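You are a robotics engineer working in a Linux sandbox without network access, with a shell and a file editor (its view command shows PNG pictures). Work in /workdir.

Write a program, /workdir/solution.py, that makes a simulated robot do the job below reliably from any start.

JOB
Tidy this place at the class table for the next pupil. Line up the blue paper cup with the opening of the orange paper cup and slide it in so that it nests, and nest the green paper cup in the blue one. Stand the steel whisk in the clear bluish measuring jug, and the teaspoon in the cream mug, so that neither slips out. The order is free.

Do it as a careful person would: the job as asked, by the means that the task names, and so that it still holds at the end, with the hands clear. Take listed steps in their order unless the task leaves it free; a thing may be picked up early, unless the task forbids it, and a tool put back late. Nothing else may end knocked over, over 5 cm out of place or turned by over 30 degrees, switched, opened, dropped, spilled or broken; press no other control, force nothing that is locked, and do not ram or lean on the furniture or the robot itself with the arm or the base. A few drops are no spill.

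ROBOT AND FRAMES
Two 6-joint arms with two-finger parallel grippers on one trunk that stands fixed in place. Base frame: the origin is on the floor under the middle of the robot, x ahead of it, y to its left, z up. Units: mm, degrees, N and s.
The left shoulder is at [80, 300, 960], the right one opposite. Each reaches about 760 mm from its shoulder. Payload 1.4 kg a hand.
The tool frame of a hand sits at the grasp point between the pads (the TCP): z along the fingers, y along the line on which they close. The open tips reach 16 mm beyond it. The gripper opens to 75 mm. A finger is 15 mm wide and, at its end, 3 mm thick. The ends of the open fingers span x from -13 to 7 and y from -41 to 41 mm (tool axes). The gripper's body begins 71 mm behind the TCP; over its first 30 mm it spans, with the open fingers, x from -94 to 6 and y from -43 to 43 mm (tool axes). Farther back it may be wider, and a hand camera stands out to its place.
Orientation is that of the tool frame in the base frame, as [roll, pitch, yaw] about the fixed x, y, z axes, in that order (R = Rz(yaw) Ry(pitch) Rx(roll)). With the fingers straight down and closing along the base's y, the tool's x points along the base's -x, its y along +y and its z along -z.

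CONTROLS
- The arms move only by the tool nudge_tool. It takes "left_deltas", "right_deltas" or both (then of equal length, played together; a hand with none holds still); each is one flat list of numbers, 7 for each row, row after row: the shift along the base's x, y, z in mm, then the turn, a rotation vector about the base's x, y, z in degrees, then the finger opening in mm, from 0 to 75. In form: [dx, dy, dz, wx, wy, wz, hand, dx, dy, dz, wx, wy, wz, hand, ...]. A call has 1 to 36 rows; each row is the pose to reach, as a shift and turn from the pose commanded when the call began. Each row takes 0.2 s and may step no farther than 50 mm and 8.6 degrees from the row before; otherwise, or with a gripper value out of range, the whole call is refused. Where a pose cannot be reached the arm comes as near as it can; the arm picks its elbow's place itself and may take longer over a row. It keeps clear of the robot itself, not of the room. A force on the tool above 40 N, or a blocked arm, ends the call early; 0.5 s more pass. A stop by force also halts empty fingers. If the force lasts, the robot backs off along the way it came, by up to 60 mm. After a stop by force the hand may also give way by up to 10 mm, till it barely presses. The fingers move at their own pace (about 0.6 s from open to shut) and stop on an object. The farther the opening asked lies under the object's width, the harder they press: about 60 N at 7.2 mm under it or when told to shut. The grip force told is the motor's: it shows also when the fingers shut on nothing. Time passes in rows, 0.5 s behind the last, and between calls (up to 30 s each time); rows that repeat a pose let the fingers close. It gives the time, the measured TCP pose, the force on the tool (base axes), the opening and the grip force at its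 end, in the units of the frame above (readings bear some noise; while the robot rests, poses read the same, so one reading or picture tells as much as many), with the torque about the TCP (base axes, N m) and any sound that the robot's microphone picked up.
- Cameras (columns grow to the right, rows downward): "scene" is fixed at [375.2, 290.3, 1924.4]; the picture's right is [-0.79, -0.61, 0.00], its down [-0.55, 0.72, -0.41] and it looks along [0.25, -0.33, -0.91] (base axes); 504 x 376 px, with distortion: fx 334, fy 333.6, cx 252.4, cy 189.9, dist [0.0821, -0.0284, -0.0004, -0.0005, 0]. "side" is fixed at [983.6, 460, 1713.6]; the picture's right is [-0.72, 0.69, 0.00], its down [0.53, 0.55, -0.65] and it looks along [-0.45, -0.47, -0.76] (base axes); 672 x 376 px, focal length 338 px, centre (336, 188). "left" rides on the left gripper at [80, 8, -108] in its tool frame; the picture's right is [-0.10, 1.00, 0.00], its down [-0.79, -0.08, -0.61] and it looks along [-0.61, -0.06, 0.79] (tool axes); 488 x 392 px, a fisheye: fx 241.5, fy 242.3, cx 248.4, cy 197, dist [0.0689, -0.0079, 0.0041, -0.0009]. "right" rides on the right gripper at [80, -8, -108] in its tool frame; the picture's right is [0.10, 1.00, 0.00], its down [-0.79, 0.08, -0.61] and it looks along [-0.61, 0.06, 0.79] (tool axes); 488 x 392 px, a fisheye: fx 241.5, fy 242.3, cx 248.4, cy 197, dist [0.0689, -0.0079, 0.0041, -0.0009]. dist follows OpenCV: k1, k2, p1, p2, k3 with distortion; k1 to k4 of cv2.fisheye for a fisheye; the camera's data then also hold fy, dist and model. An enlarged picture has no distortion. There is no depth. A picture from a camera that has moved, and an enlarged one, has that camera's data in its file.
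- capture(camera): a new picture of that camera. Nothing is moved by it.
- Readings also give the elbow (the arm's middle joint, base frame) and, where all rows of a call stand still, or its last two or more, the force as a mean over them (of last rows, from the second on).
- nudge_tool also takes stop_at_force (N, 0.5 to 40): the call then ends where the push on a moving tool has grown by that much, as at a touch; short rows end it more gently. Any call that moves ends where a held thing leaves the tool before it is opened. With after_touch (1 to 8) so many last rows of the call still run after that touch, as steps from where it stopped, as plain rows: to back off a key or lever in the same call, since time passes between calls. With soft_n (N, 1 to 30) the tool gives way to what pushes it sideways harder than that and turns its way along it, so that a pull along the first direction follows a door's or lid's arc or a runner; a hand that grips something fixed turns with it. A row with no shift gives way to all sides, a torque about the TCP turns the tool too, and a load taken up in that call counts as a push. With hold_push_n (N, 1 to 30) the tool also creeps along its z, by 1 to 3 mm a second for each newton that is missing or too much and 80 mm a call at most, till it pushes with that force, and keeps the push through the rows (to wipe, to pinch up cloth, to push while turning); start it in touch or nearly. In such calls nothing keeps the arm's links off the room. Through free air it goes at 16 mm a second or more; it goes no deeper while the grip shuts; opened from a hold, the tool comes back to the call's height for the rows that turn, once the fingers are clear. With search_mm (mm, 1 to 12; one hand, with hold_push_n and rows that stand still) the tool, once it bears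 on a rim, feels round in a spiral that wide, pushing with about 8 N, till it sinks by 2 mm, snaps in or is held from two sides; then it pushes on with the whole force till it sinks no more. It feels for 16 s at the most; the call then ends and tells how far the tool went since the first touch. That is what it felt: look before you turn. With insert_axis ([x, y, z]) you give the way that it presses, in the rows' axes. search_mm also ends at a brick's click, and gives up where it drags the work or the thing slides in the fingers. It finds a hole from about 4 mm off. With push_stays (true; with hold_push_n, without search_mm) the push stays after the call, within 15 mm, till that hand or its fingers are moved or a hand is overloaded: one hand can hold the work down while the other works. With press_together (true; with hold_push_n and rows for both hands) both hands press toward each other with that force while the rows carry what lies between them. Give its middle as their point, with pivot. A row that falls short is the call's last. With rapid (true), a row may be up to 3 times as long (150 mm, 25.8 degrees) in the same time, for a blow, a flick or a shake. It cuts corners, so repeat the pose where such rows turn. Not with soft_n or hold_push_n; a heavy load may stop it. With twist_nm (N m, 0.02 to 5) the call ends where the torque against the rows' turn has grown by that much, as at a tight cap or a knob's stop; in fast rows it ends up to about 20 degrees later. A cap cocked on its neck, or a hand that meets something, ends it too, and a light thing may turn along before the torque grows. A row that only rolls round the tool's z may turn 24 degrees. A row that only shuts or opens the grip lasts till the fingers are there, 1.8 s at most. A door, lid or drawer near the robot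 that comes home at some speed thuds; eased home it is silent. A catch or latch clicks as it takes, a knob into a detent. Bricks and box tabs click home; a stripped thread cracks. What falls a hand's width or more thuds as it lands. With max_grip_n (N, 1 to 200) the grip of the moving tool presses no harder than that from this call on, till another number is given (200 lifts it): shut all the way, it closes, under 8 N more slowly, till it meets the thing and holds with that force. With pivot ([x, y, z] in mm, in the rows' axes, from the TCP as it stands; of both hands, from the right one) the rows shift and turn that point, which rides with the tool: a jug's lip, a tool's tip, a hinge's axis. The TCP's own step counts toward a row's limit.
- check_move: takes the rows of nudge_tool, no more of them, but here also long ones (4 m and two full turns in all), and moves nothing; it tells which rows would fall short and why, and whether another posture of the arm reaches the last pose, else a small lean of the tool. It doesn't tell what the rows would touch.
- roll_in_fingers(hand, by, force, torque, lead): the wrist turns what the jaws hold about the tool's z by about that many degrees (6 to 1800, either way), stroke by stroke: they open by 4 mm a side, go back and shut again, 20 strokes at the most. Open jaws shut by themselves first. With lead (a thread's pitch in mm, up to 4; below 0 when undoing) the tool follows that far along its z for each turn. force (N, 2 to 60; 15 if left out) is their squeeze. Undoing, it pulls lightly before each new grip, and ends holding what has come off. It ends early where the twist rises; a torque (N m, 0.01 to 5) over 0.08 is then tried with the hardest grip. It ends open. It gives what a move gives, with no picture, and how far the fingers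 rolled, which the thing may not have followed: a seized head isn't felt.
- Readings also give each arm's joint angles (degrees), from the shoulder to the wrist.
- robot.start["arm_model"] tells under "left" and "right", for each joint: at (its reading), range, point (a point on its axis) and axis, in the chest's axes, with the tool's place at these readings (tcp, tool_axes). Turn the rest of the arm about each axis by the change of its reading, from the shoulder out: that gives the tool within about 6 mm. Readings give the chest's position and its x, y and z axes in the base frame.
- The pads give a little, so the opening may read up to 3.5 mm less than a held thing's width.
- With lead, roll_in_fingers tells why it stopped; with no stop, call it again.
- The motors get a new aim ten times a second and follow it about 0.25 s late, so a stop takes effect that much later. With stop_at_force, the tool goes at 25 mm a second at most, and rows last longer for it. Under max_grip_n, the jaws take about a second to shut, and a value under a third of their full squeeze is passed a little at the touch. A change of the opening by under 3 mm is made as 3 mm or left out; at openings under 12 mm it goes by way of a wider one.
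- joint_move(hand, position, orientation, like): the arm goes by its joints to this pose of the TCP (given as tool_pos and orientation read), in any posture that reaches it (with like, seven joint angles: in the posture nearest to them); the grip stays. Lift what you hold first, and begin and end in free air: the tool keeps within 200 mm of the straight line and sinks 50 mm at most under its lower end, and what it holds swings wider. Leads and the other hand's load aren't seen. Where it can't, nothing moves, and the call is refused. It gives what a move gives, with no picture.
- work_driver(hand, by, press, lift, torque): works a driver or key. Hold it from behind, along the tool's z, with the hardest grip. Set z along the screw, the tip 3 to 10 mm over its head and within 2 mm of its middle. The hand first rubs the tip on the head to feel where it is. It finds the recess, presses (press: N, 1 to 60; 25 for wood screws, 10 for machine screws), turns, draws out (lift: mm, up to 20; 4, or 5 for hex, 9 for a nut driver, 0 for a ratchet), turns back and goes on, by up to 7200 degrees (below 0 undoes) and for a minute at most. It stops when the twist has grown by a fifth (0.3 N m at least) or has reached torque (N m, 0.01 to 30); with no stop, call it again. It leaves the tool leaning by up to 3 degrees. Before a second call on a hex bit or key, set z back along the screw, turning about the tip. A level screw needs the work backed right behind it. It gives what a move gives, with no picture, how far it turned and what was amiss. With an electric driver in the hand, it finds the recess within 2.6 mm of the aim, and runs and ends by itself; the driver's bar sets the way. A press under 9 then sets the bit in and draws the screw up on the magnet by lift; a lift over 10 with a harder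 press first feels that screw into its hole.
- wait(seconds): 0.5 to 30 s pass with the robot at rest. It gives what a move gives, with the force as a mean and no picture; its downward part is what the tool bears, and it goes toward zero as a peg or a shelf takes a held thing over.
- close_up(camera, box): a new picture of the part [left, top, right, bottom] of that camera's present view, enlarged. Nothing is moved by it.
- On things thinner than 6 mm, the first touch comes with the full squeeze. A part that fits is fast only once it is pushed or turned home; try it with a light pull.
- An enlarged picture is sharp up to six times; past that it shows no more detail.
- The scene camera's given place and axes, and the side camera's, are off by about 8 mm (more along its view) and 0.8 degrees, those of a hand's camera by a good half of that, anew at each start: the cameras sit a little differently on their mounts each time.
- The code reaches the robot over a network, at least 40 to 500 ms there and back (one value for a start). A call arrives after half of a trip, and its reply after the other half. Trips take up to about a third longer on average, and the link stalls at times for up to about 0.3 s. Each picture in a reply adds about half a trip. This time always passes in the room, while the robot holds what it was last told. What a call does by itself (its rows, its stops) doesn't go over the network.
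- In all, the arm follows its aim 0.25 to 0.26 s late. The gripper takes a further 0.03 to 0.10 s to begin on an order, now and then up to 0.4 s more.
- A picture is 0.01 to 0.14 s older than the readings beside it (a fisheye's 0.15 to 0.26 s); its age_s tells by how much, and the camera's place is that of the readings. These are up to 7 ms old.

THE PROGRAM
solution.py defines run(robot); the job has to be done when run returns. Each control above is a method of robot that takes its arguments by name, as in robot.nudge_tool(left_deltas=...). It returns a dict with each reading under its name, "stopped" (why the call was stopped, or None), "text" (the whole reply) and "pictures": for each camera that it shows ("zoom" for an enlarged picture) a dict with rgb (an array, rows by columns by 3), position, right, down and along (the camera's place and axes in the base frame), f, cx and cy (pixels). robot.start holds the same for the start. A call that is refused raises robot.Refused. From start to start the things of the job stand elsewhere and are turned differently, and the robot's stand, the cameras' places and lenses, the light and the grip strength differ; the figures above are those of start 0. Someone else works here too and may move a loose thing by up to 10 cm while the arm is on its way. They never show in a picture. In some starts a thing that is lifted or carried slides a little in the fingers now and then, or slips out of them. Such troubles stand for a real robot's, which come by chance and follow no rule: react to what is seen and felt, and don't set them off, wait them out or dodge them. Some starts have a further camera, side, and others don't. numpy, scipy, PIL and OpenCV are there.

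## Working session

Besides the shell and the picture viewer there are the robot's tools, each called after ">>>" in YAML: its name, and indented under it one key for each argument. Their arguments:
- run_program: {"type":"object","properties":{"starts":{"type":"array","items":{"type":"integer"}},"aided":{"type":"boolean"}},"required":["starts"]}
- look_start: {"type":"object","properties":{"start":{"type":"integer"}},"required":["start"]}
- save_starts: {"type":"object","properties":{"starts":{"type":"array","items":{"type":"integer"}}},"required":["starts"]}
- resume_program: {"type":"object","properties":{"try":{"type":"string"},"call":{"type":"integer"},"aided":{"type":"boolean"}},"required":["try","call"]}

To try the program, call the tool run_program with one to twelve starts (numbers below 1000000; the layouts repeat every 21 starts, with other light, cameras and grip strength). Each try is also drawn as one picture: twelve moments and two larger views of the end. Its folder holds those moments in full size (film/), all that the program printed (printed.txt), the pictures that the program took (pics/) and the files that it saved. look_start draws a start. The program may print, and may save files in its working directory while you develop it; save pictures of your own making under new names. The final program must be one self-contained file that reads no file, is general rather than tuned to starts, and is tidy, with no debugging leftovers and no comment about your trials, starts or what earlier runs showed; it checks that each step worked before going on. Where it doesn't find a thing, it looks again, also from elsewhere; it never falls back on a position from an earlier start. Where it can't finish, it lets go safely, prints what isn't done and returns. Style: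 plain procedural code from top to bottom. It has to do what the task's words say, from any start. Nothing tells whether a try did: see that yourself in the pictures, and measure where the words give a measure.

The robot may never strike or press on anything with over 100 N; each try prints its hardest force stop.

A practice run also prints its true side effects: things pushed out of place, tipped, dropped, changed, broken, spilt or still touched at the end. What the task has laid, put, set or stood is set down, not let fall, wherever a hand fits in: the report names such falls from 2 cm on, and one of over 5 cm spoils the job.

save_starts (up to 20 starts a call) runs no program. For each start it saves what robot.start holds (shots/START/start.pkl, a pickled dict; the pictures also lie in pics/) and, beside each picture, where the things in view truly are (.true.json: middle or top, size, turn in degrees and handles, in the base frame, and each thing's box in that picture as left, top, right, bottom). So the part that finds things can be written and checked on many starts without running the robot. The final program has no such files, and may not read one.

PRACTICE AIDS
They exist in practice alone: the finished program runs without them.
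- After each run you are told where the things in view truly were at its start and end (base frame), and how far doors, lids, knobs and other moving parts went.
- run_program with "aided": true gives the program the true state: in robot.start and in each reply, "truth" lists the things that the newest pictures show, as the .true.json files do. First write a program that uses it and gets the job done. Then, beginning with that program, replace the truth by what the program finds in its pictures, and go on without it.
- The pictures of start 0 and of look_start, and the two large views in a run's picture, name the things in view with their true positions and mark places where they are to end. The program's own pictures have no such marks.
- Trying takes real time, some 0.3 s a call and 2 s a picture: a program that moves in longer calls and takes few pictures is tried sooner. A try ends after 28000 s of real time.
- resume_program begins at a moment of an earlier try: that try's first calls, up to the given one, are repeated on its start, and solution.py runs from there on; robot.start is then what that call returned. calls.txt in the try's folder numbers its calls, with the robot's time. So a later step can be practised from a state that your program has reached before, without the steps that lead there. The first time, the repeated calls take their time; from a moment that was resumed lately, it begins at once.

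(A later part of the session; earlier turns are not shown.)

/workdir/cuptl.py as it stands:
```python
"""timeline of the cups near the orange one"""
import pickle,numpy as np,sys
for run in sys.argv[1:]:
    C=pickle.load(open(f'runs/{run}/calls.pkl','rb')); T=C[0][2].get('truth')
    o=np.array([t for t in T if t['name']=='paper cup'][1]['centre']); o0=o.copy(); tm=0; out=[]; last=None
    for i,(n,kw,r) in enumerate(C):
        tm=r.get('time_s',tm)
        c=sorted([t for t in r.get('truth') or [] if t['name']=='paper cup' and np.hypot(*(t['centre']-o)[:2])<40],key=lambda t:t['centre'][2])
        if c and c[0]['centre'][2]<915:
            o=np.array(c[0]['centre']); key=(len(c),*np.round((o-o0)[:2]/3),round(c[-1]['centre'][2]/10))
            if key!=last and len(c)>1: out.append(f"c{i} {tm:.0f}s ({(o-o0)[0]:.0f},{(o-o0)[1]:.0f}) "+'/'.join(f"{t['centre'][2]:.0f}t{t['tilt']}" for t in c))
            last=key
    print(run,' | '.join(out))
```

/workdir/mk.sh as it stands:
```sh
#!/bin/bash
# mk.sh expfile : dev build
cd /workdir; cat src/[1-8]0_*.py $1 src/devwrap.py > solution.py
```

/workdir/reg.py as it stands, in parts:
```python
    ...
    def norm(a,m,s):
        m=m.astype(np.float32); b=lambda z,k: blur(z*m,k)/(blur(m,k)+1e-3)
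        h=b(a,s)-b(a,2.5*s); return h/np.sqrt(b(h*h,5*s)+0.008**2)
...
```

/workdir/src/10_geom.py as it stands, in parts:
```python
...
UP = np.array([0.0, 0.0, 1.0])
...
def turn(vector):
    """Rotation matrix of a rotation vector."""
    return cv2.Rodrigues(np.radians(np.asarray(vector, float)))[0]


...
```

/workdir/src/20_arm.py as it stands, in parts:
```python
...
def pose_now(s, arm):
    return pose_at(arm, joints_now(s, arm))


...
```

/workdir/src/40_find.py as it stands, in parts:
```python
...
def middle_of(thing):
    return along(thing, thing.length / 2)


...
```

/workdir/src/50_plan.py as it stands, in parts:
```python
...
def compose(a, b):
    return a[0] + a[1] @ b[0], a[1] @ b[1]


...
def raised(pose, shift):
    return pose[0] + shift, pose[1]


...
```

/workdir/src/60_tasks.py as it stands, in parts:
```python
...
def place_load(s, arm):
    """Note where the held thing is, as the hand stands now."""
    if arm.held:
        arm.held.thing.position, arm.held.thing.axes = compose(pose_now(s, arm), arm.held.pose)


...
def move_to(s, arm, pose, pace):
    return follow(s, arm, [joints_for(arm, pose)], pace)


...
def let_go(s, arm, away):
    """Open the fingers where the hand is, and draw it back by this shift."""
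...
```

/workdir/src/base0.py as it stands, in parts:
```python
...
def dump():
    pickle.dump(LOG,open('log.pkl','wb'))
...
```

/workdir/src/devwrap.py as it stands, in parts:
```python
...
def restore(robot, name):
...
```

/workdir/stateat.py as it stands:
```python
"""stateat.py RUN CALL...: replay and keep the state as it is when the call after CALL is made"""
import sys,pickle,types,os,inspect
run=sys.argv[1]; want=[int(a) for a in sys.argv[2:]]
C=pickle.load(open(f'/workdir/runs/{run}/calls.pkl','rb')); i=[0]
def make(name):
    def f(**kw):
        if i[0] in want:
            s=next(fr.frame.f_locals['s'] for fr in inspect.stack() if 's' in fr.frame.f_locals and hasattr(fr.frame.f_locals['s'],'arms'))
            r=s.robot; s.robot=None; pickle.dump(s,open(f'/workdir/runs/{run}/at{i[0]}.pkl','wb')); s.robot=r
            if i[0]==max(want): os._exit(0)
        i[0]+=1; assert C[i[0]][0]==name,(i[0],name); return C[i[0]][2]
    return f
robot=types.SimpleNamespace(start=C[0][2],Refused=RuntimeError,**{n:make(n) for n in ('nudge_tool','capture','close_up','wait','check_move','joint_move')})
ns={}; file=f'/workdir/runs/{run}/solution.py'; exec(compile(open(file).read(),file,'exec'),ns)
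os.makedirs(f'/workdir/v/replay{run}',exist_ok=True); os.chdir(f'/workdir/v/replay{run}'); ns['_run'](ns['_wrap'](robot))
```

View /workdir/runs/041_start234/film.png

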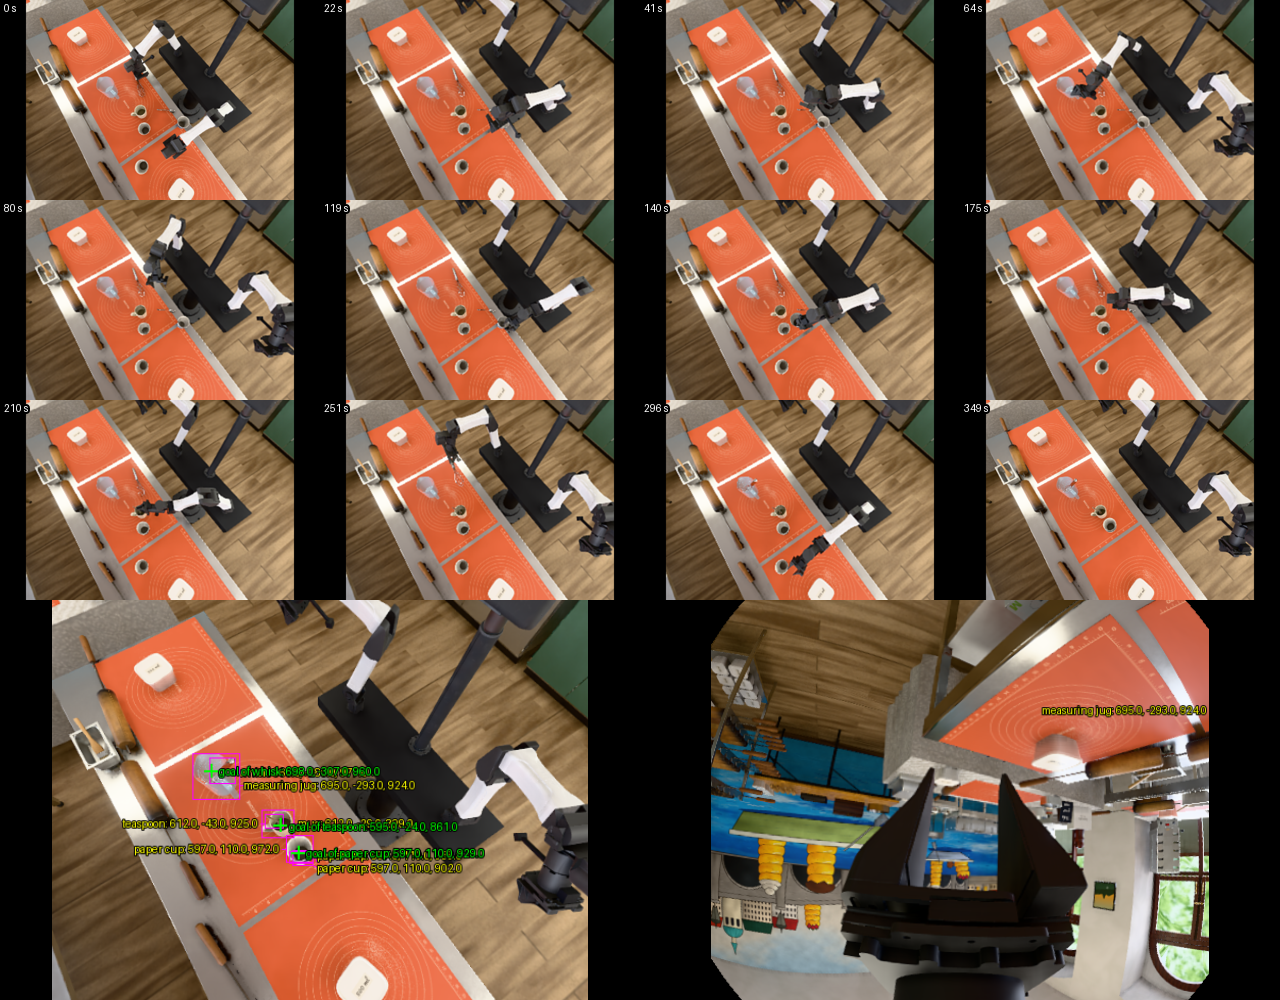

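```bash
cd /workdir && python cuptl.py 041_start234 041_start212 041_start107 041_start209 041_start123 038_start123 038_start122 038_start124 038_start125; cat runs/041_start234/printed.txt; ls runs/041_start234 | head -20
```

```text
041_start234 c80 131s (0,0) 902t0/1018t1 | c90 141s (0,0) 902t0/1019t1 | c93 146s (0,0) 902t0/944t1 | c126 183s (5,-1) 902t0/938t0 | c127 185s (3,-1) 902t0/939t0 | c227 317s (4,-1) 902t0/939t0/1138t10 | c228 319s (4,-1) 902t0/939t0/1047t2 | c232 322s (4,-1) 902t0/939t0 | c238 329s (4,-1) 902t0/939t0/1055t1 | c240 332s (3,-2) 902t0/939t0/982t1 | c245 337s (-2,0) 901t0/938t0/972t0 | c246 339s (-9,2) 902t0/939t0/972t0 | c247 340s (-14,4) 902t0/938t0/972t0 | c250 345s (-30,8) 902t0/938t0/973t0 | c251 346s (-34,9) 902t0/939t0/973t0 | c253 346s (-35,9) 902t0/939t0/973t0 | c257 346s (-38,10) 902t0/938t0/972t0 | c261 346s (-41,10) 902t0/938t0/972t0 | c263 346s (-43,11) 902t0/938t0/973t0
041_start212 c78 130s (0,0) 902t0/1024t23 | c82 136s (0,0) 902t0/1063t23 | c87 141s (0,0) 902t0/1077t21 | c88 142s (0,0) 902t0/1017t13 | c92 148s (0,0) 901t0/970t15 | c97 152s (0,0) 902t0/937t0 | c223 327s (0,0) 902t0/937t0/1100t16 | c224 329s (0,0) 902t0/937t0/1058t10 | c228 333s (0,0) 902t0/937t0 | c234 338s (0,0) 902t0/937t0/1058t12 | c236 342s (6,-3) 902t1/937t1/992t8 | c241 347s (13,-4) 902t0/937t0/971t0 | c242 349s (19,-5) 902t0/937t0/971t0 | c243 350s (22,-6) 902t0/937t0/971t0 | c244 350s (23,-6) 902t0/937t0/971t0 | c246 355s (30,-7) 901t0/937t0/970t0
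041_start107 c110 180s (0,0) 902t0/1114t20 | c111 182s (0,0) 902t0/1022t8 | c115 185s (0,0) 902t0/1056t17 | c120 190s (0,0) 902t0/1073t16 | c121 192s (0,0) 902t0/1023t9 | c123 196s (5,-3) 902t0/944t4 | c257 374s (6,-3) 902t0/935t0/1101t16 | c258 375s (6,-3) 902t0/935t0/1057t10 | c262 378s (6,-3) 902t0/935t0 | c268 384s (6,-3) 902t0/935t0/1056t11 | c270 388s (13,-7) 902t0/935t0/992t9 | c271 389s (14,-7) 902t1/936t1/991t9 | c275 392s (16,-5) 900t0/934t0/968t1
041_start209 c73 130s (0,0) 902t0/1025t2 | c83 140s (0,0) 902t0/1021t1 | c85 144s (0,0) 901t0/947t1 | c90 149s (1,-1) 902t0/939t0 | c238 385s (1,-1) 902t0/939t0/1097t7 | c239 387s (1,-1) 902t0/939t0/1055t1 | c242 388s (1,-1) 902t0/939t0/1054t1 | c243 390s (1,-1) 902t0/939t0 | c249 396s (1,-1) 902t0/939t0/1055t1 | c250 398s (1,-1) 902t0/939t0/1053t1 | c251 400s (1,0) 902t0/939t0/978t1 | c256 405s (0,1) 902t0/939t0/973t0
041_start123 c76 147s (0,0) 902t0/1017t1 | c82 155s (-1,1) 901t0/946t0 | c83 156s (-1,1) 901t0/945t0 | c240 400s (0,0) 902t0/936t0/1049t1 | c244 404s (0,0) 902t0/936t0/1055t1 | c246 408s (-2,0) 902t1/936t1/981t1 | c251 413s (-3,2) 901t0/935t0/969t1 | c252 415s (-6,4) 902t0/936t0/969t1
038_start123 c77 152s (0,0) 902t0/1018t1 | c83 159s (0,1) 901t0/949t1 | c88 165s (0,0) 901t0/937t0 | c437 609s (0,0) 902t0/938t0/1049t3 | c441 613s (0,0) 902t0/938t0/1057t0 | c443 616s (-2,1) 902t1/938t1/981t1 | c448 622s (-3,3) 902t0/938t0/972t1 | c449 623s (-8,7) 902t0/938t0/972t1 | c450 625s (-12,11) 902t0/938t0/972t1 | c453 627s (-18,16) 902t0/938t0/972t1 | c454 631s (-30,24) 902t0/938t0/972t0 | c457 631s (-32,24) 902t0/938t0/972t0 | c460 631s (-35,26) 902t0/938t0/972t0
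038_start122 c75 140s (0,0) 902t0/1098t11 | c76 141s (0,0) 902t0/1013t1 | c80 145s (0,0) 902t0/1026t1 | c81 146s (0,0) 902t0/1024t1 | c82 149s (0,0) 902t0/948t0 | c87 154s (0,0) 902t0/935t0 | c360 563s (0,0) 902t0/936t0/1093t6 | c361 564s (0,0) 902t0/936t0/1048t0 | c366 569s (0,0) 902t0/936t0/1055t1 | c367 571s (0,1) 902t0/935t0/977t0 | c372 578s (0,1) 900t0/934t0/968t0
038_start124 c75 131s (0,0) 902t0/1108t17 | c76 133s (0,0) 902t0/1017t5 | c83 141s (0,0) 902t0/945t0 | c88 146s (0,0) 901t0/934t0 | c113 190s (0,0) 902t0/935t0 | c242 390s (0,0) 902t0/936t0/1052t0 | c246 392s (0,0) 902t0/936t0/1055t0 | c247 393s (0,0) 902t0/936t0/1053t0 | c248 396s (0,0) 902t0/936t0/977t1 | c253 401s (-1,0) 900t0/934t0/968t0
038_start125 c69 145s (0,0) 902t0/1022t2 | c75 154s (0,1) 901t1/942t0 | c244 465s (-1,1) 902t0/939t0/1097t13 | c245 466s (-1,1) 902t0/939t0/1057t7 | c249 470s (-1,1) 902t0/939t0/1054t6 | c250 472s (-1,1) 902t0/939t0/1055t6 | c251 474s (-2,3) 902t0/939t1/975t1 | c255 479s (-1,3) 902t1/939t1/973t1 | c256 481s (-2,3) 902t0/939t0/974t0
Done: the cups are nested, the teaspoon stands in the mug and the whisk in the jug.
calls.pkl
calls.txt
film
film.png
log.txt
look01_located.jpg
look02_located.jpg
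look03_held.jpg
look04_held.jpg
look05_located.jpg
look06_held.jpg
look07_located.jpg
look08_inside.jpg
look09_located.jpg
look10_located.jpg
look11_held.jpg
look12_held.jpg
look13_located.jpg
look14_held.jpg
look15_located.jpg
```

```bash
cd /workdir && for f in walk.py walk2.py walk3.py creep.py; do echo "== $f"; cat $f; done; ls runs | tr '\n' ' '
```

```text
== walk.py
import pickle,numpy as np,sys,glob,os
for d in sorted(glob.glob('runs/0*')):
    if not os.path.exists(d+'/calls.pkl') or int(d[5:8])<int(sys.argv[1]): continue
    try: C=pickle.load(open(d+'/calls.pkl','rb'))
    except Exception: continue
    T=C[0][2].get('truth')
    if not T or len(C)<150: continue
    cups=[t for t in T if t['name']=='paper cup']
    if len(cups)<3: continue
    o=np.array(cups[1]['centre']); o0=o.copy(); tm=0; rows=[]
    for i,(n,kw,r) in enumerate(C):
        tm=r.get('time_s',tm)
        c=sorted([t for t in r.get('truth') or [] if t['name']=='paper cup' and np.hypot(*(t['centre']-o)[:2])<40],key=lambda t:t['centre'][2])
        if c and c[0]['centre'][2]<915:
            o=np.array(c[0]['centre'])
            if len(c)==3 and c[2]['centre'][2]<979: rows.append((tm,*(o-o0)[:2],*[t['centre'][2] for t in c]))
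    if rows:
        rows=np.array(rows); t0=rows[0,0]; out=[]; last=-9
        for r in rows:
            if r[0]-last>=3 or r is rows[-1]: out.append(f"{r[0]-t0:.0f}s:{np.hypot(*(r[1:3]-rows[0,1:3])):.0f}"); last=r[0]
        print(d[5:], 'start', rows[0,1:3].round(), 'z',rows[-1,3:].round(), ' '.join(out[:14]))
== walk2.py
import pickle,numpy as np,sys
run=sys.argv[1]; C=pickle.load(open(f'runs/{run}/calls.pkl','rb')); tm=0; last=None
T=C[0][2]['truth']; cups=[t for t in T if t['name']=='paper cup']; o=np.array(min(cups,key=lambda t:t['centre'][2])['centre'] if len(sys.argv)>4 else cups[1]['centre'])
for i,(n,kw,r) in enumerate(C):
    tm=r.get('time_s',tm)
    c=sorted([t for t in r.get('truth') or [] if t['name']=='paper cup' and np.hypot(*(t['centre']-o)[:2])<70],key=lambda t:t['centre'][2])
    if len(c)==3 and int(sys.argv[2])<=i<=int(sys.argv[3]):
        key=str([(np.array(t['centre'][:2]-o[:2]).astype(int).tolist(),int(t['centre'][2]),int(t['yaw']),t['tilt']) for t in c])
        if key!=last: print(i,n[:5],f'{tm:.1f}',key)
        last=key
== walk3.py
import pickle,numpy as np,sys,glob,os
rows=[]
for d in sorted(glob.glob('runs/0*')):
    if not os.path.exists(d+'/calls.pkl') or int(d[5:8])<17: continue
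    C=pickle.load(open(d+'/calls.pkl','rb')); T=C[0][2].get('truth')
    if not T or len(C)<150: continue
    cups=[t for t in T if t['name']=='paper cup']
    if len(cups)<3: continue
    o=np.array(cups[1]['centre']); last=None; r0=C[0][2]
    for i,(n,kw,r) in enumerate(C):
        if 'time_s' in r and 'left_tool_pos' in r: r0=r
        else: continue
        c=sorted([t for t in r.get('truth') or [] if t['name']=='paper cup' and np.hypot(*(t['centre']-o)[:2])<40],key=lambda t:t['centre'][2])
        if c and c[0]['centre'][2]<915: o=np.array(c[0]['centre'])
        if len(c)==3 and c[2]['centre'][2]<979 and c[0]['centre'][2]<915:
            dist=min(np.linalg.norm(np.array(r[h+'_tool_pos'])-o) for h in ('left','right'))
            if last and r['time_s']>last[0]: rows.append((d[5:],r['time_s']-last[0],np.hypot(*(o-last[1])[:2]),min(dist,last[2]),max(dist,last[2]),n))
            last=(r['time_s'],o,dist)
for lo,hi in ((0,120),(120,160),(160,200),(200,250),(250,300),(300,400),(400,2000)):
    R=[r for r in rows if lo<=r[3]<hi]; print(lo,hi,'time',round(sum(r[1] for r in R)),'walked',round(sum(r[2] for r in R if r[2]>1.5)),[(r[0][1:],round(r[1]),round(r[2])) for r in R if r[2]>4][:7])
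== creep.py
import pickle,numpy as np,sys
for run in sys.argv[1:]:
    C=pickle.load(open(f'runs/{run}/calls.pkl','rb')); T=C[0][2].get('truth')
    if not T: continue
    o=np.array([t for t in T if t['name']=='paper cup'][1]['centre']); o0=o.copy(); tm=0; out=[]; lastt=-99
    for i,(n,kw,r) in enumerate(C):
        tm=r.get('time_s',tm)
        c=[t for t in r.get('truth') or [] if t['name']=='paper cup' and np.hypot(*(t['centre']-o)[:2])<30 and t['centre'][2]<1000]
        low=[t for t in c if t['centre'][2]<910]
        if low and tm-lastt>40:
            o=np.array(low[0]['centre']); lastt=tm
            out.append(f"{tm:.0f}s n{len(c)} {np.hypot(*(o-o0)[:2]):.0f}")
    print(run,' | '.join(out))
002_start1 003_start1 004_start9 005_start2 005_start7 006_start0 006_start10 006_start15 006_start19 006_start3 006_start5 006_start6 006_start8 007_start6 008_start0 009_start0 010_start0 011_start0 012_start0 013_start5 014_start0 015_start0 016_start0 017_start1 017_start5 018_start0 019_start0 020_start12 020_start19 020_start2 020_start4 020_start8 020_start9 021_start12 021_start16 021_start23 021_start24 021_start36 021_start40 022_start16 023_start16 024_start12 024_start16 024_start23 024_start40 025_start16 026_start16 027_start16 028_start16 029_start16 030_start104 030_start116 030_start118 030_start119 031_start104 032_start104 034_start104 035_start104 036_start104 037_start104 038_start107 038_start122 038_start123 038_start124 038_start125 041_start107 041_start123 041_start209 041_start212 041_start234 
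```

```bash
cd /workdir && cat > walk4.py <<'EOF'
"""cache of the stacks' timelines"""
import pickle,numpy as np,sys,glob,os
cache=pickle.load(open('v/walk.pkl','rb')) if os.path.exists('v/walk.pkl') else {}
for d in sorted(glob.glob('runs/0*')):
    if d[5:] in cache or not os.path.exists(d+'/calls.pkl') or int(d[5:8])<7: continue
    try: C=pickle.load(open(d+'/calls.pkl','rb'))
    except Exception: continue
    rows=[]; r0=None
    for i,(n,kw,r) in enumerate(C):
        if 'left_tool_pos' in r: r0=r
        c=[t for t in r.get('truth') or [] if t['name']=='paper cup']
        if c and r0: rows.append((i,n,r0['time_s'],'time_s' in r,[(*t['centre'],t['yaw'],t['tilt']) for t in c],[r0[h+'_tool_pos'] for h in('left','right')],[r0[h+'_grip_width'] for h in('left','right')]))
    cache[d[5:]]=rows
pickle.dump(cache,open('v/walk.pkl','wb'))
for run,rows in cache.items():
    seq=[]
    for i,n,t,fresh,c,tools,w in rows:
        c=sorted(c,key=lambda x:x[2])
        if len(c)==3 and np.ptp([x[0] for x in c])<6 and np.ptp([x[1] for x in c])<6 and c[2][2]<977 and fresh:
            seq.append((t,c))
    if len(seq)>1:
        t0=seq[0][0]; out=[]; last=-9
        for t,c in seq:
            if t-last>=2.5 or t==seq[-1][0] and t>last:
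                out.append(f"{t-t0:.0f}s:{np.hypot(c[0][0]-seq[0][1][0][0],c[0][1]-seq[0][1][0][1]):.0f}"); last=t
        f=lambda c:f"{c[0][2]:.0f}/{c[1][2]-c[0][2]:.0f}/{c[2][2]-c[1][2]:.0f} y{c[0][3]:.0f},{(c[1][3]-c[0][3])%360:.0f},{(c[2][3]-c[1][3])%360:.0f}"
        print(run,f(seq[0][1]),'>',f(seq[-1][1]),' '.join(out[:9]),out[-1])
EOF
python walk4.py; python - <<'EOF'
import pickle
C=pickle.load(open('/workdir/runs/041_start234/calls.pkl','rb'))
print([t for t in C[-1][2]['truth'] if t['name']=='paper cup'] or [t for t in C[-2][2]['truth'] if t['name']=='paper cup'])
EOF
```

```text
010_start0 900/34/34 y20,293,255 > 901/34/34 y19,293,255 0s:0 3s:0 8s:0 11s:0 18s:0 21s:0 24s:0 28s:0 32s:4 131s:8
017_start1 901/34/40 y175,350,15 > 902/34/37 y175,351,15 0s:0 4s:2 8s:2 12s:2 27s:2 32s:2 35s:2 38s:7 43s:13 341s:50
017_start5 902/35/35 y45,264,190 > 901/36/35 y45,264,190 0s:0 3s:4 8s:4 29s:4 33s:4 36s:4 40s:4 44s:4 60s:4 75s:4
020_start12 900/36/37 y179,275,237 > 900/35/37 y173,278,237 0s:0 3s:0 8s:0 40s:0 43s:0 46s:0 50s:1 54s:7 60s:8 526s:53
020_start19 902/34/38 y102,331,170 > 900/34/34 y88,331,172 0s:0 3s:0 6s:1 10s:1 14s:1 36s:1 38s:1 42s:1 46s:13 279s:45
020_start4 902/34/33 y174,36,332 > 902/33/34 y-155,36,332 0s:0 3s:1 8s:1 24s:1 29s:1 33s:1 37s:2 42s:3 45s:3 187s:33
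020_start8 902/34/40 y-4,153,274 > 900/34/36 y-6,152,276 0s:0 6s:1 9s:1 15s:1 42s:1 45s:1 48s:1 52s:1 57s:1 233s:3
020_start9 901/33/42 y66,188,112 > 900/34/34 y58,188,112 0s:0 4s:1 11s:1 28s:1 32s:1 36s:1 41s:6 45s:8 49s:8 161s:46
021_start12 902/33/34 y167,288,249 > 900/34/34 y168,288,250 0s:0 3s:4 8s:3 9s:3 9s:3
021_start16 900/35/36 y156,190,301 > 902/34/37 y157,190,301 0s:0 4s:1 7s:1 12s:1 12s:1
021_start24 902/37/34 y-113,57,225 > 900/37/34 y-120,58,224 0s:0 3s:11 8s:16 10s:16 10s:16
021_start36 902/37/34 y-109,306,144 > 900/38/33 y-103,306,144 0s:0 3s:12 8s:23 22s:23 27s:23 32s:23 38s:23 43s:23 50s:23 50s:23
024_start12 902/37/36 y179,274,234 > 901/37/37 y178,274,235 0s:0 3s:4 8s:4 10s:4 10s:4
024_start16 902/34/34 y176,189,292 > 901/34/34 y178,189,291 0s:0 3s:9 9s:24 11s:24 11s:24
024_start23 901/35/36 y148,10,302 > 902/34/37 y149,10,302 0s:0 4s:2 10s:2 12s:2 12s:2
024_start40 901/35/36 y101,333,203 > 900/34/37 y101,333,203 0s:0 3s:1 10s:1 11s:1 11s:1
031_start104 902/37/37 y102,125,314 > 900/38/34 y119,125,315 0s:0 3s:6 10s:19 11s:19 11s:19
038_start122 902/34/39 y177,27,324 > 900/34/34 y177,27,324 0s:0 3s:0 9s:0 11s:0 11s:0
038_start123 902/36/34 y-84,95,74 > 902/36/34 y-83,96,74 0s:0 3s:12 10s:34 10s:34
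038_start124 902/34/40 y102,354,175 > 900/34/34 y102,354,176 0s:0 3s:1 6s:1 10s:1 11s:1 11s:1
038_start125 902/37/36 y101,126,313 > 901/37/35 y101,125,314 0s:0 5s:1 8s:1 15s:1 16s:1 16s:1
041_start107 900/34/34 y149,324,359 > 900/34/34 y149,324,359 0s:0 2s:0 7s:0 8s:0 8s:0
041_start123 901/34/34 y-86,100,68 > 902/34/33 y-87,100,68 0s:0 3s:4 10s:4 10s:4 10s:4
041_start209 902/37/36 y102,124,331 > 902/37/34 y101,125,331 0s:0 3s:1 6s:1 11s:1 11s:1
041_start212 902/35/34 y157,349,297 > 901/36/33 y156,349,297 0s:0 3s:9 7s:17 9s:17 9s:17
041_start234 901/37/34 y-109,51,246 > 902/37/34 y-109,50,246 0s:0 3s:13 8s:29 9s:33 9s:33
[{'name': 'paper cup', 'centre': [598.0, 110.0, 938.0], 'size': [82.0, 78.0, 100.0], 'yaw': -60.0, 'tilt': 0, 'foot_top_z': [888.0, 989.0]}, {'name': 'paper cup', 'centre': [598.0, 110.0, 902.0], 'size': [82.0, 78.0, 100.0], 'yaw': -110.0, 'tilt': 0, 'foot_top_z': [851.0, 952.0]}, {'name': 'paper cup', 'centre': [598.0, 109.0, 973.0], 'size': [82.0, 78.0, 100.0], 'yaw': -174.0, 'tilt': 0, 'foot_top_z': [922.0, 1023.0]}]
```

```bash
cd /workdir && cat > walk5.py <<'EOF'
import pickle,numpy as np,sys
cache=pickle.load(open('v/walk.pkl','rb'))
for run in sys.argv[1:]:
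    out=[]; last=None; o=None
    for i,n,t,fresh,c,tools,w in cache[run]:
        c=sorted(c,key=lambda x:x[2])
        if len(c)==3 and np.ptp([x[0] for x in c])<6 and np.ptp([x[1] for x in c])<6 and c[2][2]<977:
            p=np.array(c[0][:3]); o=p if o is None else o
            d=min(np.linalg.norm(np.array(x)-p-[0,0,110]) for x in tools)
            key=(tuple(p[:2]),round(d/20))
            if key!=last: out.append(f"c{i}{n[0]} {t:.0f}s d{d:.0f} ({p[0]-o[0]:.0f},{p[1]-o[1]:.0f})")
            last=key
    print(run,'|'.join(out[:45]))
EOF
python walk5.py 041_start234 038_start123 021_start36 024_start16 031_start104 041_start212 020_start9 020_start19
```

```text
041_start234 c245n 337s d39 (0,0)|c246n 339s d60 (-7,2)|c247w 340s d62 (-12,4)|c249c 340s d62 (-13,4)|c250n 345s d606 (-28,8)|c251n 346s d622 (-32,9)|c253c 346s d621 (-33,9)|c254c 346s d620 (-34,9)|c256c 346s d620 (-35,9)|c257c 346s d618 (-36,10)|c258c 346s d618 (-37,10)|c260c 346s d617 (-38,10)|c261c 346s d616 (-39,10)|c262c 346s d616 (-40,10)|c263c 346s d614 (-41,11)
038_start123 c448n 622s d30 (0,0)|c449n 623s d49 (-5,4)|c450w 625s d52 (-9,8)|c451c 625s d53 (-10,9)|c453n 627s d93 (-15,13)|c454n 631s d562 (-27,21)|c456c 631s d562 (-28,21)|c457c 631s d561 (-29,21)|c458c 631s d559 (-30,22)|c459c 631s d559 (-31,22)|c460c 631s d558 (-32,23)|c461c 631s d557 (-33,23)
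021_start36 c242n 357s d43 (0,0)|c243n 359s d65 (0,7)|c244w 360s d63 (0,12)|c245c 360s d62 (0,14)|c246c 360s d61 (-1,15)|c247n 365s d631 (-3,23)|c248n 367s d668 (-3,23)|c258n 379s d139 (-3,23)|c262n 384s d355 (-3,23)|c266n 390s d170 (-3,23)|c270n 395s d341 (-3,23)|c274n 400s d200 (-3,23)|c278n 407s d669 (-3,23)
024_start16 c269n 456s d44 (0,0)|c270n 458s d67 (-6,-2)|c271w 459s d66 (-9,-3)|c272c 459s d65 (-10,-4)|c273c 459s d65 (-12,-4)|c274n 465s d595 (-23,-6)|c275n 466s d613 (-23,-6)
031_start104 c474n 782s d52 (0,0)|c475n 784s d50 (0,-3)|c476n 786s d74 (-1,-6)|c477w 787s d72 (-2,-9)|c478c 787s d73 (-2,-10)|c479c 787s d72 (-3,-10)|c480n 792s d625 (-3,-19)|c481n 794s d635 (-3,-19)
041_start212 c241n 347s d37 (0,0)|c242n 349s d61 (6,-1)|c243w 350s d59 (9,-2)|c244c 350s d60 (10,-2)|c246n 355s d633 (17,-3)|c247n 356s d701 (17,-3)
020_start9 c131n 216s d48 (0,0)|c132n 217s d48 (1,0)|c133n 219s d75 (1,0)|c137n 226s d636 (1,0)|c148n 243s d170 (1,0)|c152n 248s d183 (1,0)|c156n 252s d200 (1,0)|c157n 254s d200 (-1,-1)|c158n 256s d178 (-5,-3)|c159w 258s d177 (-7,-4)|c162n 261s d142 (-7,-4)|c163n 264s d197 (-7,-4)|c164n 268s d177 (-7,-4)|c169n 274s d168 (-7,-4)|c177n 286s d155 (-9,-6)|c178n 288s d118 (-17,-5)|c182n 296s d152 (-20,-7)|c183n 301s d617 (-22,-8)|c194n 315s d407 (-22,-8)|c195n 317s d294 (-22,-8)|c199n 322s d311 (-22,-8)|c204n 328s d317 (-27,-10)|c205n 331s d302 (-32,-11)|c206w 332s d301 (-33,-12)|c209n 336s d281 (-33,-12)|c210n 340s d362 (-33,-12)|c211n 342s d371 (-33,-12)|c212n 344s d301 (-33,-12)|c220n 356s d263 (-35,-12)|c221n 357s d264 (-39,-13)|c222w 358s d264 (-40,-13)|c225n 361s d264 (-41,-13)|c226n 363s d265 (-44,-13)|c231n 371s d288 (-44,-13)|c232n 375s d620 (-44,-13)
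020_start19 c280n 386s d33 (0,0)|c285n 391s d33 (-1,0)|c286n 392s d51 (-1,0)|c290n 396s d104 (-1,0)|c291n 400s d574 (-1,0)|c300n 421s d294 (-1,0)|c301n 423s d212 (-1,0)|c305n 427s d206 (-1,0)|c309n 430s d211 (-1,0)|c310n 432s d215 (-13,3)|c311n 434s d203 (-19,4)|c312w 435s d203 (-22,4)|c314c 435s d204 (-23,4)|c315n 438s d172 (-27,4)|c316n 440s d198 (-29,4)|c317n 442s d214 (-31,5)|c318n 444s d212 (-32,5)|c319n 445s d213 (-27,6)|c320n 447s d213 (-21,6)|c321n 448s d198 (-19,6)|c322n 453s d565 (-9,6)|c332n 487s d224 (-9,6)|c333n 488s d186 (-9,6)|c337n 492s d201 (-9,6)|c341n 495s d213 (-8,6)|c342n 497s d218 (-4,8)|c343n 499s d206 (1,9)|c344w 501s d207 (4,9)|c346c 501s d208 (5,9)|c347n 503s d193 (7,10)|c348n 506s d187 (7,10)|c349n 508s d205 (8,10)|c350n 509s d206 (10,10)|c351n 510s d201 (8,8)|c352n 512s d177 (3,9)|c353n 517s d569 (2,9)|c363n 537s d363 (2,9)|c364n 540s d165 (2,9)|c368n 544s d183 (2,9)|c372n 547s d200 (0,10)|c373n 549s d196 (-7,9)|c374n 552s d177 (-13,10)|c375w 553s d175 (-17,10)|c377c 553s d174 (-19,10)|c378n 555s d132 (-23,10)
```

```bash
cd /workdir && cat > walk6.py <<'EOF'
import pickle,numpy as np,sys
cache=pickle.load(open('v/walk.pkl','rb'))
for run,rows in cache.items():
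    seq=[]
    for i,n,t,fresh,c,tools,w in rows:
        c=sorted(c,key=lambda x:x[2])
        if len(c)==3 and np.ptp([x[0] for x in c])<16 and np.ptp([x[1] for x in c])<16 and c[2][2]<1000 and fresh:
            p=np.array(c[0][:3]); d=[np.linalg.norm(np.array(x)-p-[0,0,110]) for x in tools]; k=int(np.argmin(d))
            seq.append((i,t,c,d[k],w[k]))
    k=next((j for j,x in enumerate(seq) if x[4]>15),None)
    if k and k+2<len(seq):
        al=lambda a:round(abs((a+18)%36-18))
        c=seq[k][2]; o=np.array(c[0][:2])
        print(run[1:].replace('start',''),f"al{al(c[1][3]-c[0][3])},{al(c[2][3]-c[1][3])}",' '.join(f"[{x[1]-seq[k][1]:.0f}s {x[2][1][2]-x[2][0][2]:.0f}/{x[2][2][2]-x[2][1][2]:.0f} t{x[2][2][4]} m{np.hypot(*(x[2][0][:2]-o)):.0f}]" for x in seq[max(k-2,0):k+4]),'c',seq[k][0])
EOF
python walk6.py
```

```text
10_0 al5,3 [-4s 33/43 t0 m1] [-2s 33/43 t0 m1] [0s 34/34 t1 m0] [2s 34/34 t1 m0] [3s 34/34 t1 m0] [8s 34/34 t1 m0] c 63
17_1 al9,15 [-4s 34/46 t1 m0] [-2s 34/40 t1 m0] [0s 34/37 t0 m0] [3s 34/37 t3 m2] [4s 34/37 t3 m2] [6s 34/37 t3 m2] c 131
17_5 al12,10 [-4s 35/43 t3 m3] [-2s 35/39 t3 m2] [0s 35/35 t0 m0] [2s 36/35 t0 m4] [3s 36/35 t0 m4] [8s 36/35 t0 m4] c 568
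20_12 al13,15 [-4s 36/43 t0 m0] [-2s 36/42 t0 m0] [0s 36/37 t1 m0] [2s 36/37 t1 m0] [3s 36/37 t1 m0] [8s 36/37 t1 m0] c 127
20_19 al7,9 [-4s 34/38 t2 m1] [-2s 34/37 t2 m1] [0s 34/34 t0 m0] [2s 34/34 t0 m0] [3s 34/34 t0 m0] [5s 34/34 t0 m0] c 285
20_4 al0,8 [-4s 34/41 t0 m1] [-2s 34/41 t0 m1] [0s 34/33 t1 m0] [2s 33/34 t0 m1] [3s 33/34 t1 m1] [8s 34/34 t0 m1] c 133
20_8 al8,13 [-4s 34/40 t1 m1] [-2s 34/41 t1 m1] [0s 34/36 t0 m0] [2s 33/37 t0 m1] [3s 33/37 t0 m1] [9s 33/37 t0 m1] c 128
20_9 al9,3 [-5s 33/43 t2 m1] [-2s 33/42 t2 m1] [0s 34/34 t1 m0] [2s 34/34 t1 m0] [3s 34/34 t1 m0] [9s 34/34 t1 m0] c 132
21_12 al0,3 [-4s 34/48 t4 m1] [-2s 34/45 t4 m2] [0s 33/34 t2 m0] [2s 34/33 t2 m2] [3s 33/34 t2 m4] [8s 34/34 t2 m3] c 354
21_16 al10,13 [-5s 35/44 t5 m4] [-2s 35/42 t5 m4] [0s 35/36 t0 m0] [2s 34/37 t1 m0] [4s 35/36 t0 m1] [7s 34/37 t0 m1] c 298
21_24 al15,9 [-4s 37/42 t0 m5] [-2s 37/41 t0 m5] [0s 37/34 t0 m0] [2s 37/34 t0 m6] [3s 37/34 t0 m11] [8s 37/34 t0 m16] c 243
21_36 al18,0 [-4s 37/53 t8 m6] [-2s 37/54 t8 m4] [0s 37/34 t1 m0] [2s 37/34 t0 m7] [3s 37/34 t1 m12] [8s 38/33 t1 m23] c 242
24_12 al14,18 [-6s 37/47 t0 m2] [-2s 37/47 t0 m2] [0s 37/36 t0 m0] [2s 37/37 t0 m3] [3s 37/37 t0 m4] [8s 37/37 t0 m4] c 277
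24_16 al9,4 [-5s 34/44 t0 m3] [-2s 34/43 t0 m3] [0s 34/34 t0 m0] [2s 34/33 t0 m6] [3s 34/33 t0 m9] [9s 34/34 t0 m24] c 269
24_40 al9,13 [-4s 34/43 t0 m1] [-2s 34/43 t0 m1] [0s 35/36 t0 m0] [2s 34/37 t0 m1] [3s 34/37 t0 m1] [6s 34/37 t0 m1] c 271
31_104 al18,10 [-4s 37/41 t0 m4] [-2s 37/37 t0 m3] [0s 38/35 t0 m0] [2s 38/34 t0 m3] [3s 37/35 t0 m6] [8s 38/34 t0 m16] c 475
38_122 al9,0 [-6s 33/42 t0 m0] [-2s 34/39 t0 m0] [0s 34/34 t0 m0] [2s 34/34 t0 m0] [3s 34/34 t0 m0] [8s 34/34 t0 m0] c 372
38_123 al13,2 [-4s 36/43 t1 m2] [-2s 36/42 t1 m2] [0s 36/34 t1 m0] [2s 36/34 t1 m6] [3s 36/34 t1 m12] [5s 36/34 t1 m20] c 448
38_124 al6,4 [-4s 34/41 t1 m1] [-1s 34/40 t0 m1] [0s 34/34 t0 m0] [2s 34/34 t0 m0] [3s 34/34 t0 m0] [5s 34/34 t0 m0] c 253
38_125 al17,10 [-5s 37/37 t1 m0] [-2s 37/34 t1 m1] [0s 37/35 t0 m0] [2s 37/35 t0 m1] [3s 37/35 t0 m1] [9s 37/35 t0 m1] c 256
41_107 al0,1 [-4s 34/55 t9 m3] [-1s 34/53 t8 m1] [0s 34/34 t1 m0] [1s 34/34 t1 m0] [2s 34/34 t1 m0] [7s 34/34 t1 m0] c 275
41_123 al8,4 [-4s 34/45 t1 m2] [-2s 34/45 t1 m2] [0s 34/34 t1 m0] [2s 34/33 t1 m4] [3s 34/33 t1 m4] [5s 34/33 t1 m4] c 251
41_209 al17,7 [-4s 37/39 t1 m1] [-2s 37/36 t0 m1] [0s 37/34 t0 m0] [2s 37/34 t0 m1] [3s 38/34 t0 m1] [5s 37/34 t0 m1] c 256
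41_212 al11,9 [-4s 35/55 t8 m7] [-2s 35/54 t8 m6] [0s 35/34 t0 m0] [2s 35/34 t0 m6] [3s 35/34 t0 m9] [7s 36/33 t0 m17] c 241
41_234 al15,6 [-4s 37/43 t1 m5] [-1s 37/43 t1 m5] [0s 37/34 t0 m0] [2s 37/33 t0 m7] [3s 36/34 t0 m13] [8s 36/35 t0 m29] c 245
```

```bash
cd /workdir && sed -n 228,256p runs/041_start234/calls.txt | cut -c1-110; cat src/exp11.py | head -40; python - <<'EOF'
import pickle
for run in ('041_start234','041_start212','041_start107','041_start123','041_start209','038_start122','038_start124','038_start125'):
    C=pickle.load(open(f'/workdir/runs/{run}/calls.pkl','rb'))
    print(run,[(n[0],round(r['time_s'],1)) for n,kw,r in C[-24:] if 'time_s' in r], list(C[-1][2].keys()) if run.endswith('234') else '')
EOF
```

```text
228 318.7 s nudge_tool
229 319.8 s wait
230 320.0 s capture
231 320.2 s close_up
232 322.4 s nudge_tool
233 323.7 s nudge_tool
234 324.8 s wait
235 325.0 s capture
236 325.2 s close_up
237 326.9 s nudge_tool
238 328.6 s nudge_tool
239 329.6 s nudge_tool
240 332.5 s nudge_tool
241 333.6 s wait
242 333.8 s capture
243 334.0 s close_up
244 335.9 s nudge_tool
245 337.3 s nudge_tool
246 338.9 s nudge_tool
247 340.1 s wait
248 340.2 s capture
249 340.4 s close_up
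250 344.9 s nudge_tool
251 346.1 s nudge_tool
252 346.3 s close_up
253 346.5 s close_up
254 346.7 s close_up
255 346.9 s close_up
256 347.2 s close_up


# ---------------------------------------------------------------- the job

TRIES = 12


def prepare(s):
    """Calibrate the cameras and the arms against each other."""
    for arm in s.arms.values():
        raise_hand(s, arm)
    s.tiles = photograph_table(s)
    map_table(s)
    for arm in s.arms.values():
        if not calibrate(s, arm):
            calibrate(s, arm)
    map_table(s)
    keep(s, 'state2.pkl') #DBG


def open_steps(s):
    return [(name, target) for name, target in STEPS if s.things[name].inside is not s.things[target]]


def work(s):
    """Survey the table and try the next step, until all are seen to be done or their tries are used up."""
    tries, put_off = dict.fromkeys(STEPS, TRIES), dict.fromkeys(STEPS, 0)
    while True:
        survey(s)
        steps = open_steps(s)
        ready = [step for step in steps if tries[step] > 0 and step[1] not in dict(steps)]
        if not ready:
            return
        step = min(ready, key=put_off.get)
        thing, vessel = (s.things[name] for name in step)
        tries[step] -= 1
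        if not vessel.seen:
            look_elsewhere(s, stack(s, vessel)[0])
        if not thing.seen and not thing.inside:
            look_elsewhere(s, thing)
041_start234 [('n', 332.5), ('w', 333.6), ('n', 335.9), ('n', 337.3), ('n', 338.9), ('w', 340.1), ('n', 344.9), ('n', 346.1)] ['stopped', 'text', '4.34 times; it has an f, cx and cy of its own', 'truth', 'pictures']
041_start212 [('n', 339.5), ('n', 342.4), ('w', 343.5), ('n', 345.6), ('n', 347.4), ('n', 348.9), ('w', 350.1), ('n', 354.8), ('n', 356.3)] 
041_start107 [('n', 387.6), ('w', 388.7), ('n', 390.9), ('n', 392.3), ('n', 393.7), ('w', 394.8), ('n', 399.5), ('n', 400.7)] 
041_start123 [('n', 404.0), ('n', 405.1), ('n', 407.8), ('w', 409.0), ('n', 411.6), ('n', 413.1), ('n', 415.0), ('w', 416.2), ('n', 418.4), ('n', 422.7), ('n', 423.6)] 
041_start209 [('n', 395.0), ('n', 396.4), ('n', 397.6), ('n', 400.1), ('w', 401.2), ('n', 403.5), ('n', 405.0), ('n', 406.5), ('w', 407.6), ('n', 409.8), ('n', 414.1)] 
038_start122 [('n', 567.7), ('n', 568.8), ('n', 571.4), ('w', 572.6), ('n', 576.7), ('n', 578.2), ('n', 579.8), ('w', 581.0), ('n', 586.1), ('n', 587.6)] 
038_start124 [('n', 392.3), ('n', 393.3), ('n', 396.1), ('w', 397.2), ('n', 399.4), ('n', 400.8), ('n', 402.6), ('w', 403.7), ('n', 405.4), ('n', 409.6), ('n', 410.5)] 
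038_start125 [('n', 466.4), ('w', 467.8), ('n', 470.4), ('n', 471.7), ('n', 474.4), ('w', 475.8), ('n', 479.0), ('n', 480.6), ('n', 482.4), ('w', 483.8), ('n', 489.5), ('n', 490.8)] 
```

```bash
cd /workdir && export OMP_NUM_THREADS=1 && time python stateat.py 041_start234 243 && ls runs/041_start234/*.pkl && cat > src/exp13.py <<'EOF'


STATE = '/workdir/runs/041_start234/at243.pkl'
DOWN, TWIST = 0, 0


def cups_now(s):
    c = sorted([t for t in s.reading['truth'] if t['name'] == 'paper cup'], key=lambda t: t['centre'][2])
    return c


def note(s, tag, o):
    c = cups_now(s); al = lambda a: round(abs((a + 18) % 36 - 18))
    print(tag, f"{s.reading['time_s']:.0f}s ({c[0]['centre'][0] - o[0]:.0f},{c[0]['centre'][1] - o[1]:.0f}) {c[1]['centre'][2] - c[0]['centre'][2]:.0f}/{c[2]['centre'][2] - c[1]['centre'][2]:.0f} al{al(c[1]['yaw'] - c[0]['yaw'])},{al(c[2]['yaw'] - c[1]['yaw'])}", end=' | ')


def run(robot):
    s = restore(robot, STATE)
    arm = next(a for a in s.arms.values() if a.held)
    o = cups_now(s)[0]['centre']; note(s, 'start', o)
    if DOWN or TWIST:
        thing = arm.held.thing; place_load(s, arm); c = middle_of(thing)
        pose = compose((c - UP * DOWN, turn(UP * TWIST)), raised(pose_now(s, arm), -c))
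        move_to(s, arm, pose, 3); note(s, 'down', o)
    let_go(s, arm, UP * 35); note(s, 'free', o)
    for _ in range(3):
        s.reading = s.robot.wait(seconds=3); note(s, '', o)
EOF
./mk.sh src/exp13.py
```

```text
runs/041_start234/at243.pkl
runs/041_start234/calls.pkl
runs/041_start234/state2.pkl
real	1m1.357s
user	1m1.068s
sys	0m1.284s
```

>>> resume_program:
  try: "041_start234"
  call: 243
  aided: true

```text
start 234: the program ran to its end; ended at 351 s after 7 calls; force stops 0; side effects: cup was pushed out of place; cup c does not stay where it was left; picture: runs/042_start234/film.png
truly, at the start (base frame, mm): paper cup middle [398.0, 211.0, 902.0], turned -50.0 degrees; paper cup middle [641.0, 99.0, 902.0], turned -110.0 degrees; paper cup middle [776.0, 288.0, 902.0], turned -167.0 degrees; whisk middle [483.0, -260.0, 877.0], turned 75.0 degrees; measuring jug middle [696.0, -294.0, 924.0], turned 102.0 degrees; teaspoon middle [432.0, 59.0, 858.0], turned 137.0 degrees; mug middle [612.0, -29.0, 899.0], turned -16.0 degrees; lidded tub middle [660.0, 540.0, 884.0], turned -164.0 degrees; lidded tub lid middle [660.0, 540.0, 916.0], turned -164.0 degrees; baking mat middle [650.0, 553.0, 851.0], its own corners [[400.0, 898.0, 851.0], [400.0, 208.0, 851.0], [900.0, 208.0, 851.0], [900.0, 898.0, 851.0]], 100% lying open; baking mat middle [655.0, -155.0, 851.0], its own corners [[405.0, 185.0, 851.0], [405.0, -495.0, 851.0], [905.0, -495.0, 851.0], [905.0, 185.0, 851.0]], 100% lying open
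truly, at the end (base frame, mm): paper cup middle [584.0, 112.0, 938.0], turned -64.0 degrees; paper cup middle [584.0, 112.0, 901.0], turned -114.0 degrees; paper cup middle [584.0, 111.0, 972.0], turned -178.0 degrees; whisk middle [666.0, -286.0, 977.0], turned -39.0 degrees; measuring jug middle [695.0, -293.0, 924.0], turned 101.0 degrees; teaspoon middle [612.0, -43.0, 925.0], turned 136.0 degrees; mug middle [612.0, -29.0, 899.0], turned -16.0 degrees; baking mat middle [655.0, -155.0, 851.0], its own corners [[406.0, 182.0, 851.0], [405.0, -495.0, 851.0], [905.0, -495.0, 851.0], [904.0, 185.0, 851.0]], 100% lying open; lidded tub lid middle [660.0, 540.0, 916.0], turned -164.0 degrees
start 335s (0,0) 37/43 al15,8 | free 340s (-15,4) 36/34 al15,6 |  343s (-29,8) 37/34 al15,7 |  347s (-43,11) 36/34 al15,6 |  351s (-60,14) 37/34 al14,6 |
```

```bash
cd /workdir && sed -i 's/^DOWN, TWIST = .*/DOWN, TWIST = 8, 0/' src/exp13.py && ./mk.sh src/exp13.py
```

```text
(no output)
```

>>> resume_program:
  try: "041_start234"
  call: 243
  aided: true

```text
start 234: the program ran to its end; ended at 353 s after 8 calls; force stops 0; side effects: none; picture: runs/043_start234/film.png
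truly, at the start (base frame, mm): paper cup middle [398.0, 211.0, 902.0], turned -50.0 degrees; paper cup middle [641.0, 99.0, 902.0], turned -110.0 degrees; paper cup middle [776.0, 288.0, 902.0], turned -167.0 degrees; whisk middle [483.0, -260.0, 877.0], turned 75.0 degrees; measuring jug middle [696.0, -294.0, 924.0], turned 102.0 degrees; teaspoon middle [432.0, 59.0, 858.0], turned 137.0 degrees; mug middle [612.0, -29.0, 899.0], turned -16.0 degrees; lidded tub middle [660.0, 540.0, 884.0], turned -164.0 degrees; lidded tub lid middle [660.0, 540.0, 916.0], turned -164.0 degrees; baking mat middle [650.0, 553.0, 851.0], its own corners [[400.0, 898.0, 851.0], [400.0, 208.0, 851.0], [900.0, 208.0, 851.0], [900.0, 898.0, 851.0]], 100% lying open; baking mat middle [655.0, -155.0, 851.0], its own corners [[405.0, 185.0, 851.0], [405.0, -495.0, 851.0], [905.0, -495.0, 851.0], [905.0, 185.0, 851.0]], 100% lying open
truly, at the end (base frame, mm): paper cup middle [606.0, 107.0, 937.0], turned -59.0 degrees; paper cup middle [606.0, 107.0, 900.0], turned -109.0 degrees; paper cup middle [606.0, 106.0, 971.0], turned -173.0 degrees; whisk middle [666.0, -286.0, 977.0], turned -39.0 degrees; measuring jug middle [695.0, -293.0, 924.0], turned 101.0 degrees; teaspoon middle [612.0, -43.0, 925.0], turned 136.0 degrees; mug middle [612.0, -29.0, 899.0], turned -16.0 degrees; baking mat middle [655.0, -155.0, 851.0], its own corners [[406.0, 182.0, 851.0], [405.0, -495.0, 851.0], [905.0, -495.0, 851.0], [904.0, 185.0, 851.0]], 100% lying open; lidded tub lid middle [660.0, 540.0, 916.0], turned -164.0 degrees; lidded tub middle [660.0, 540.0, 884.0], turned -164.0 degrees
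start 335s (0,0) 37/43 al15,8 | down 337s (-1,0) 36/37 al15,8 | free 342s (-14,4) 36/34 al14,6 |  345s (-28,7) 36/34 al14,7 |  349s (-38,10) 37/34 al14,6 |  353s (-38,10) 37/34 al14,6 |
```

```bash
cd /workdir && sed -i 's/^DOWN, TWIST = .*/DOWN, TWIST = 14, 0/' src/exp13.py && ./mk.sh src/exp13.py
```

```text
(no output)
```

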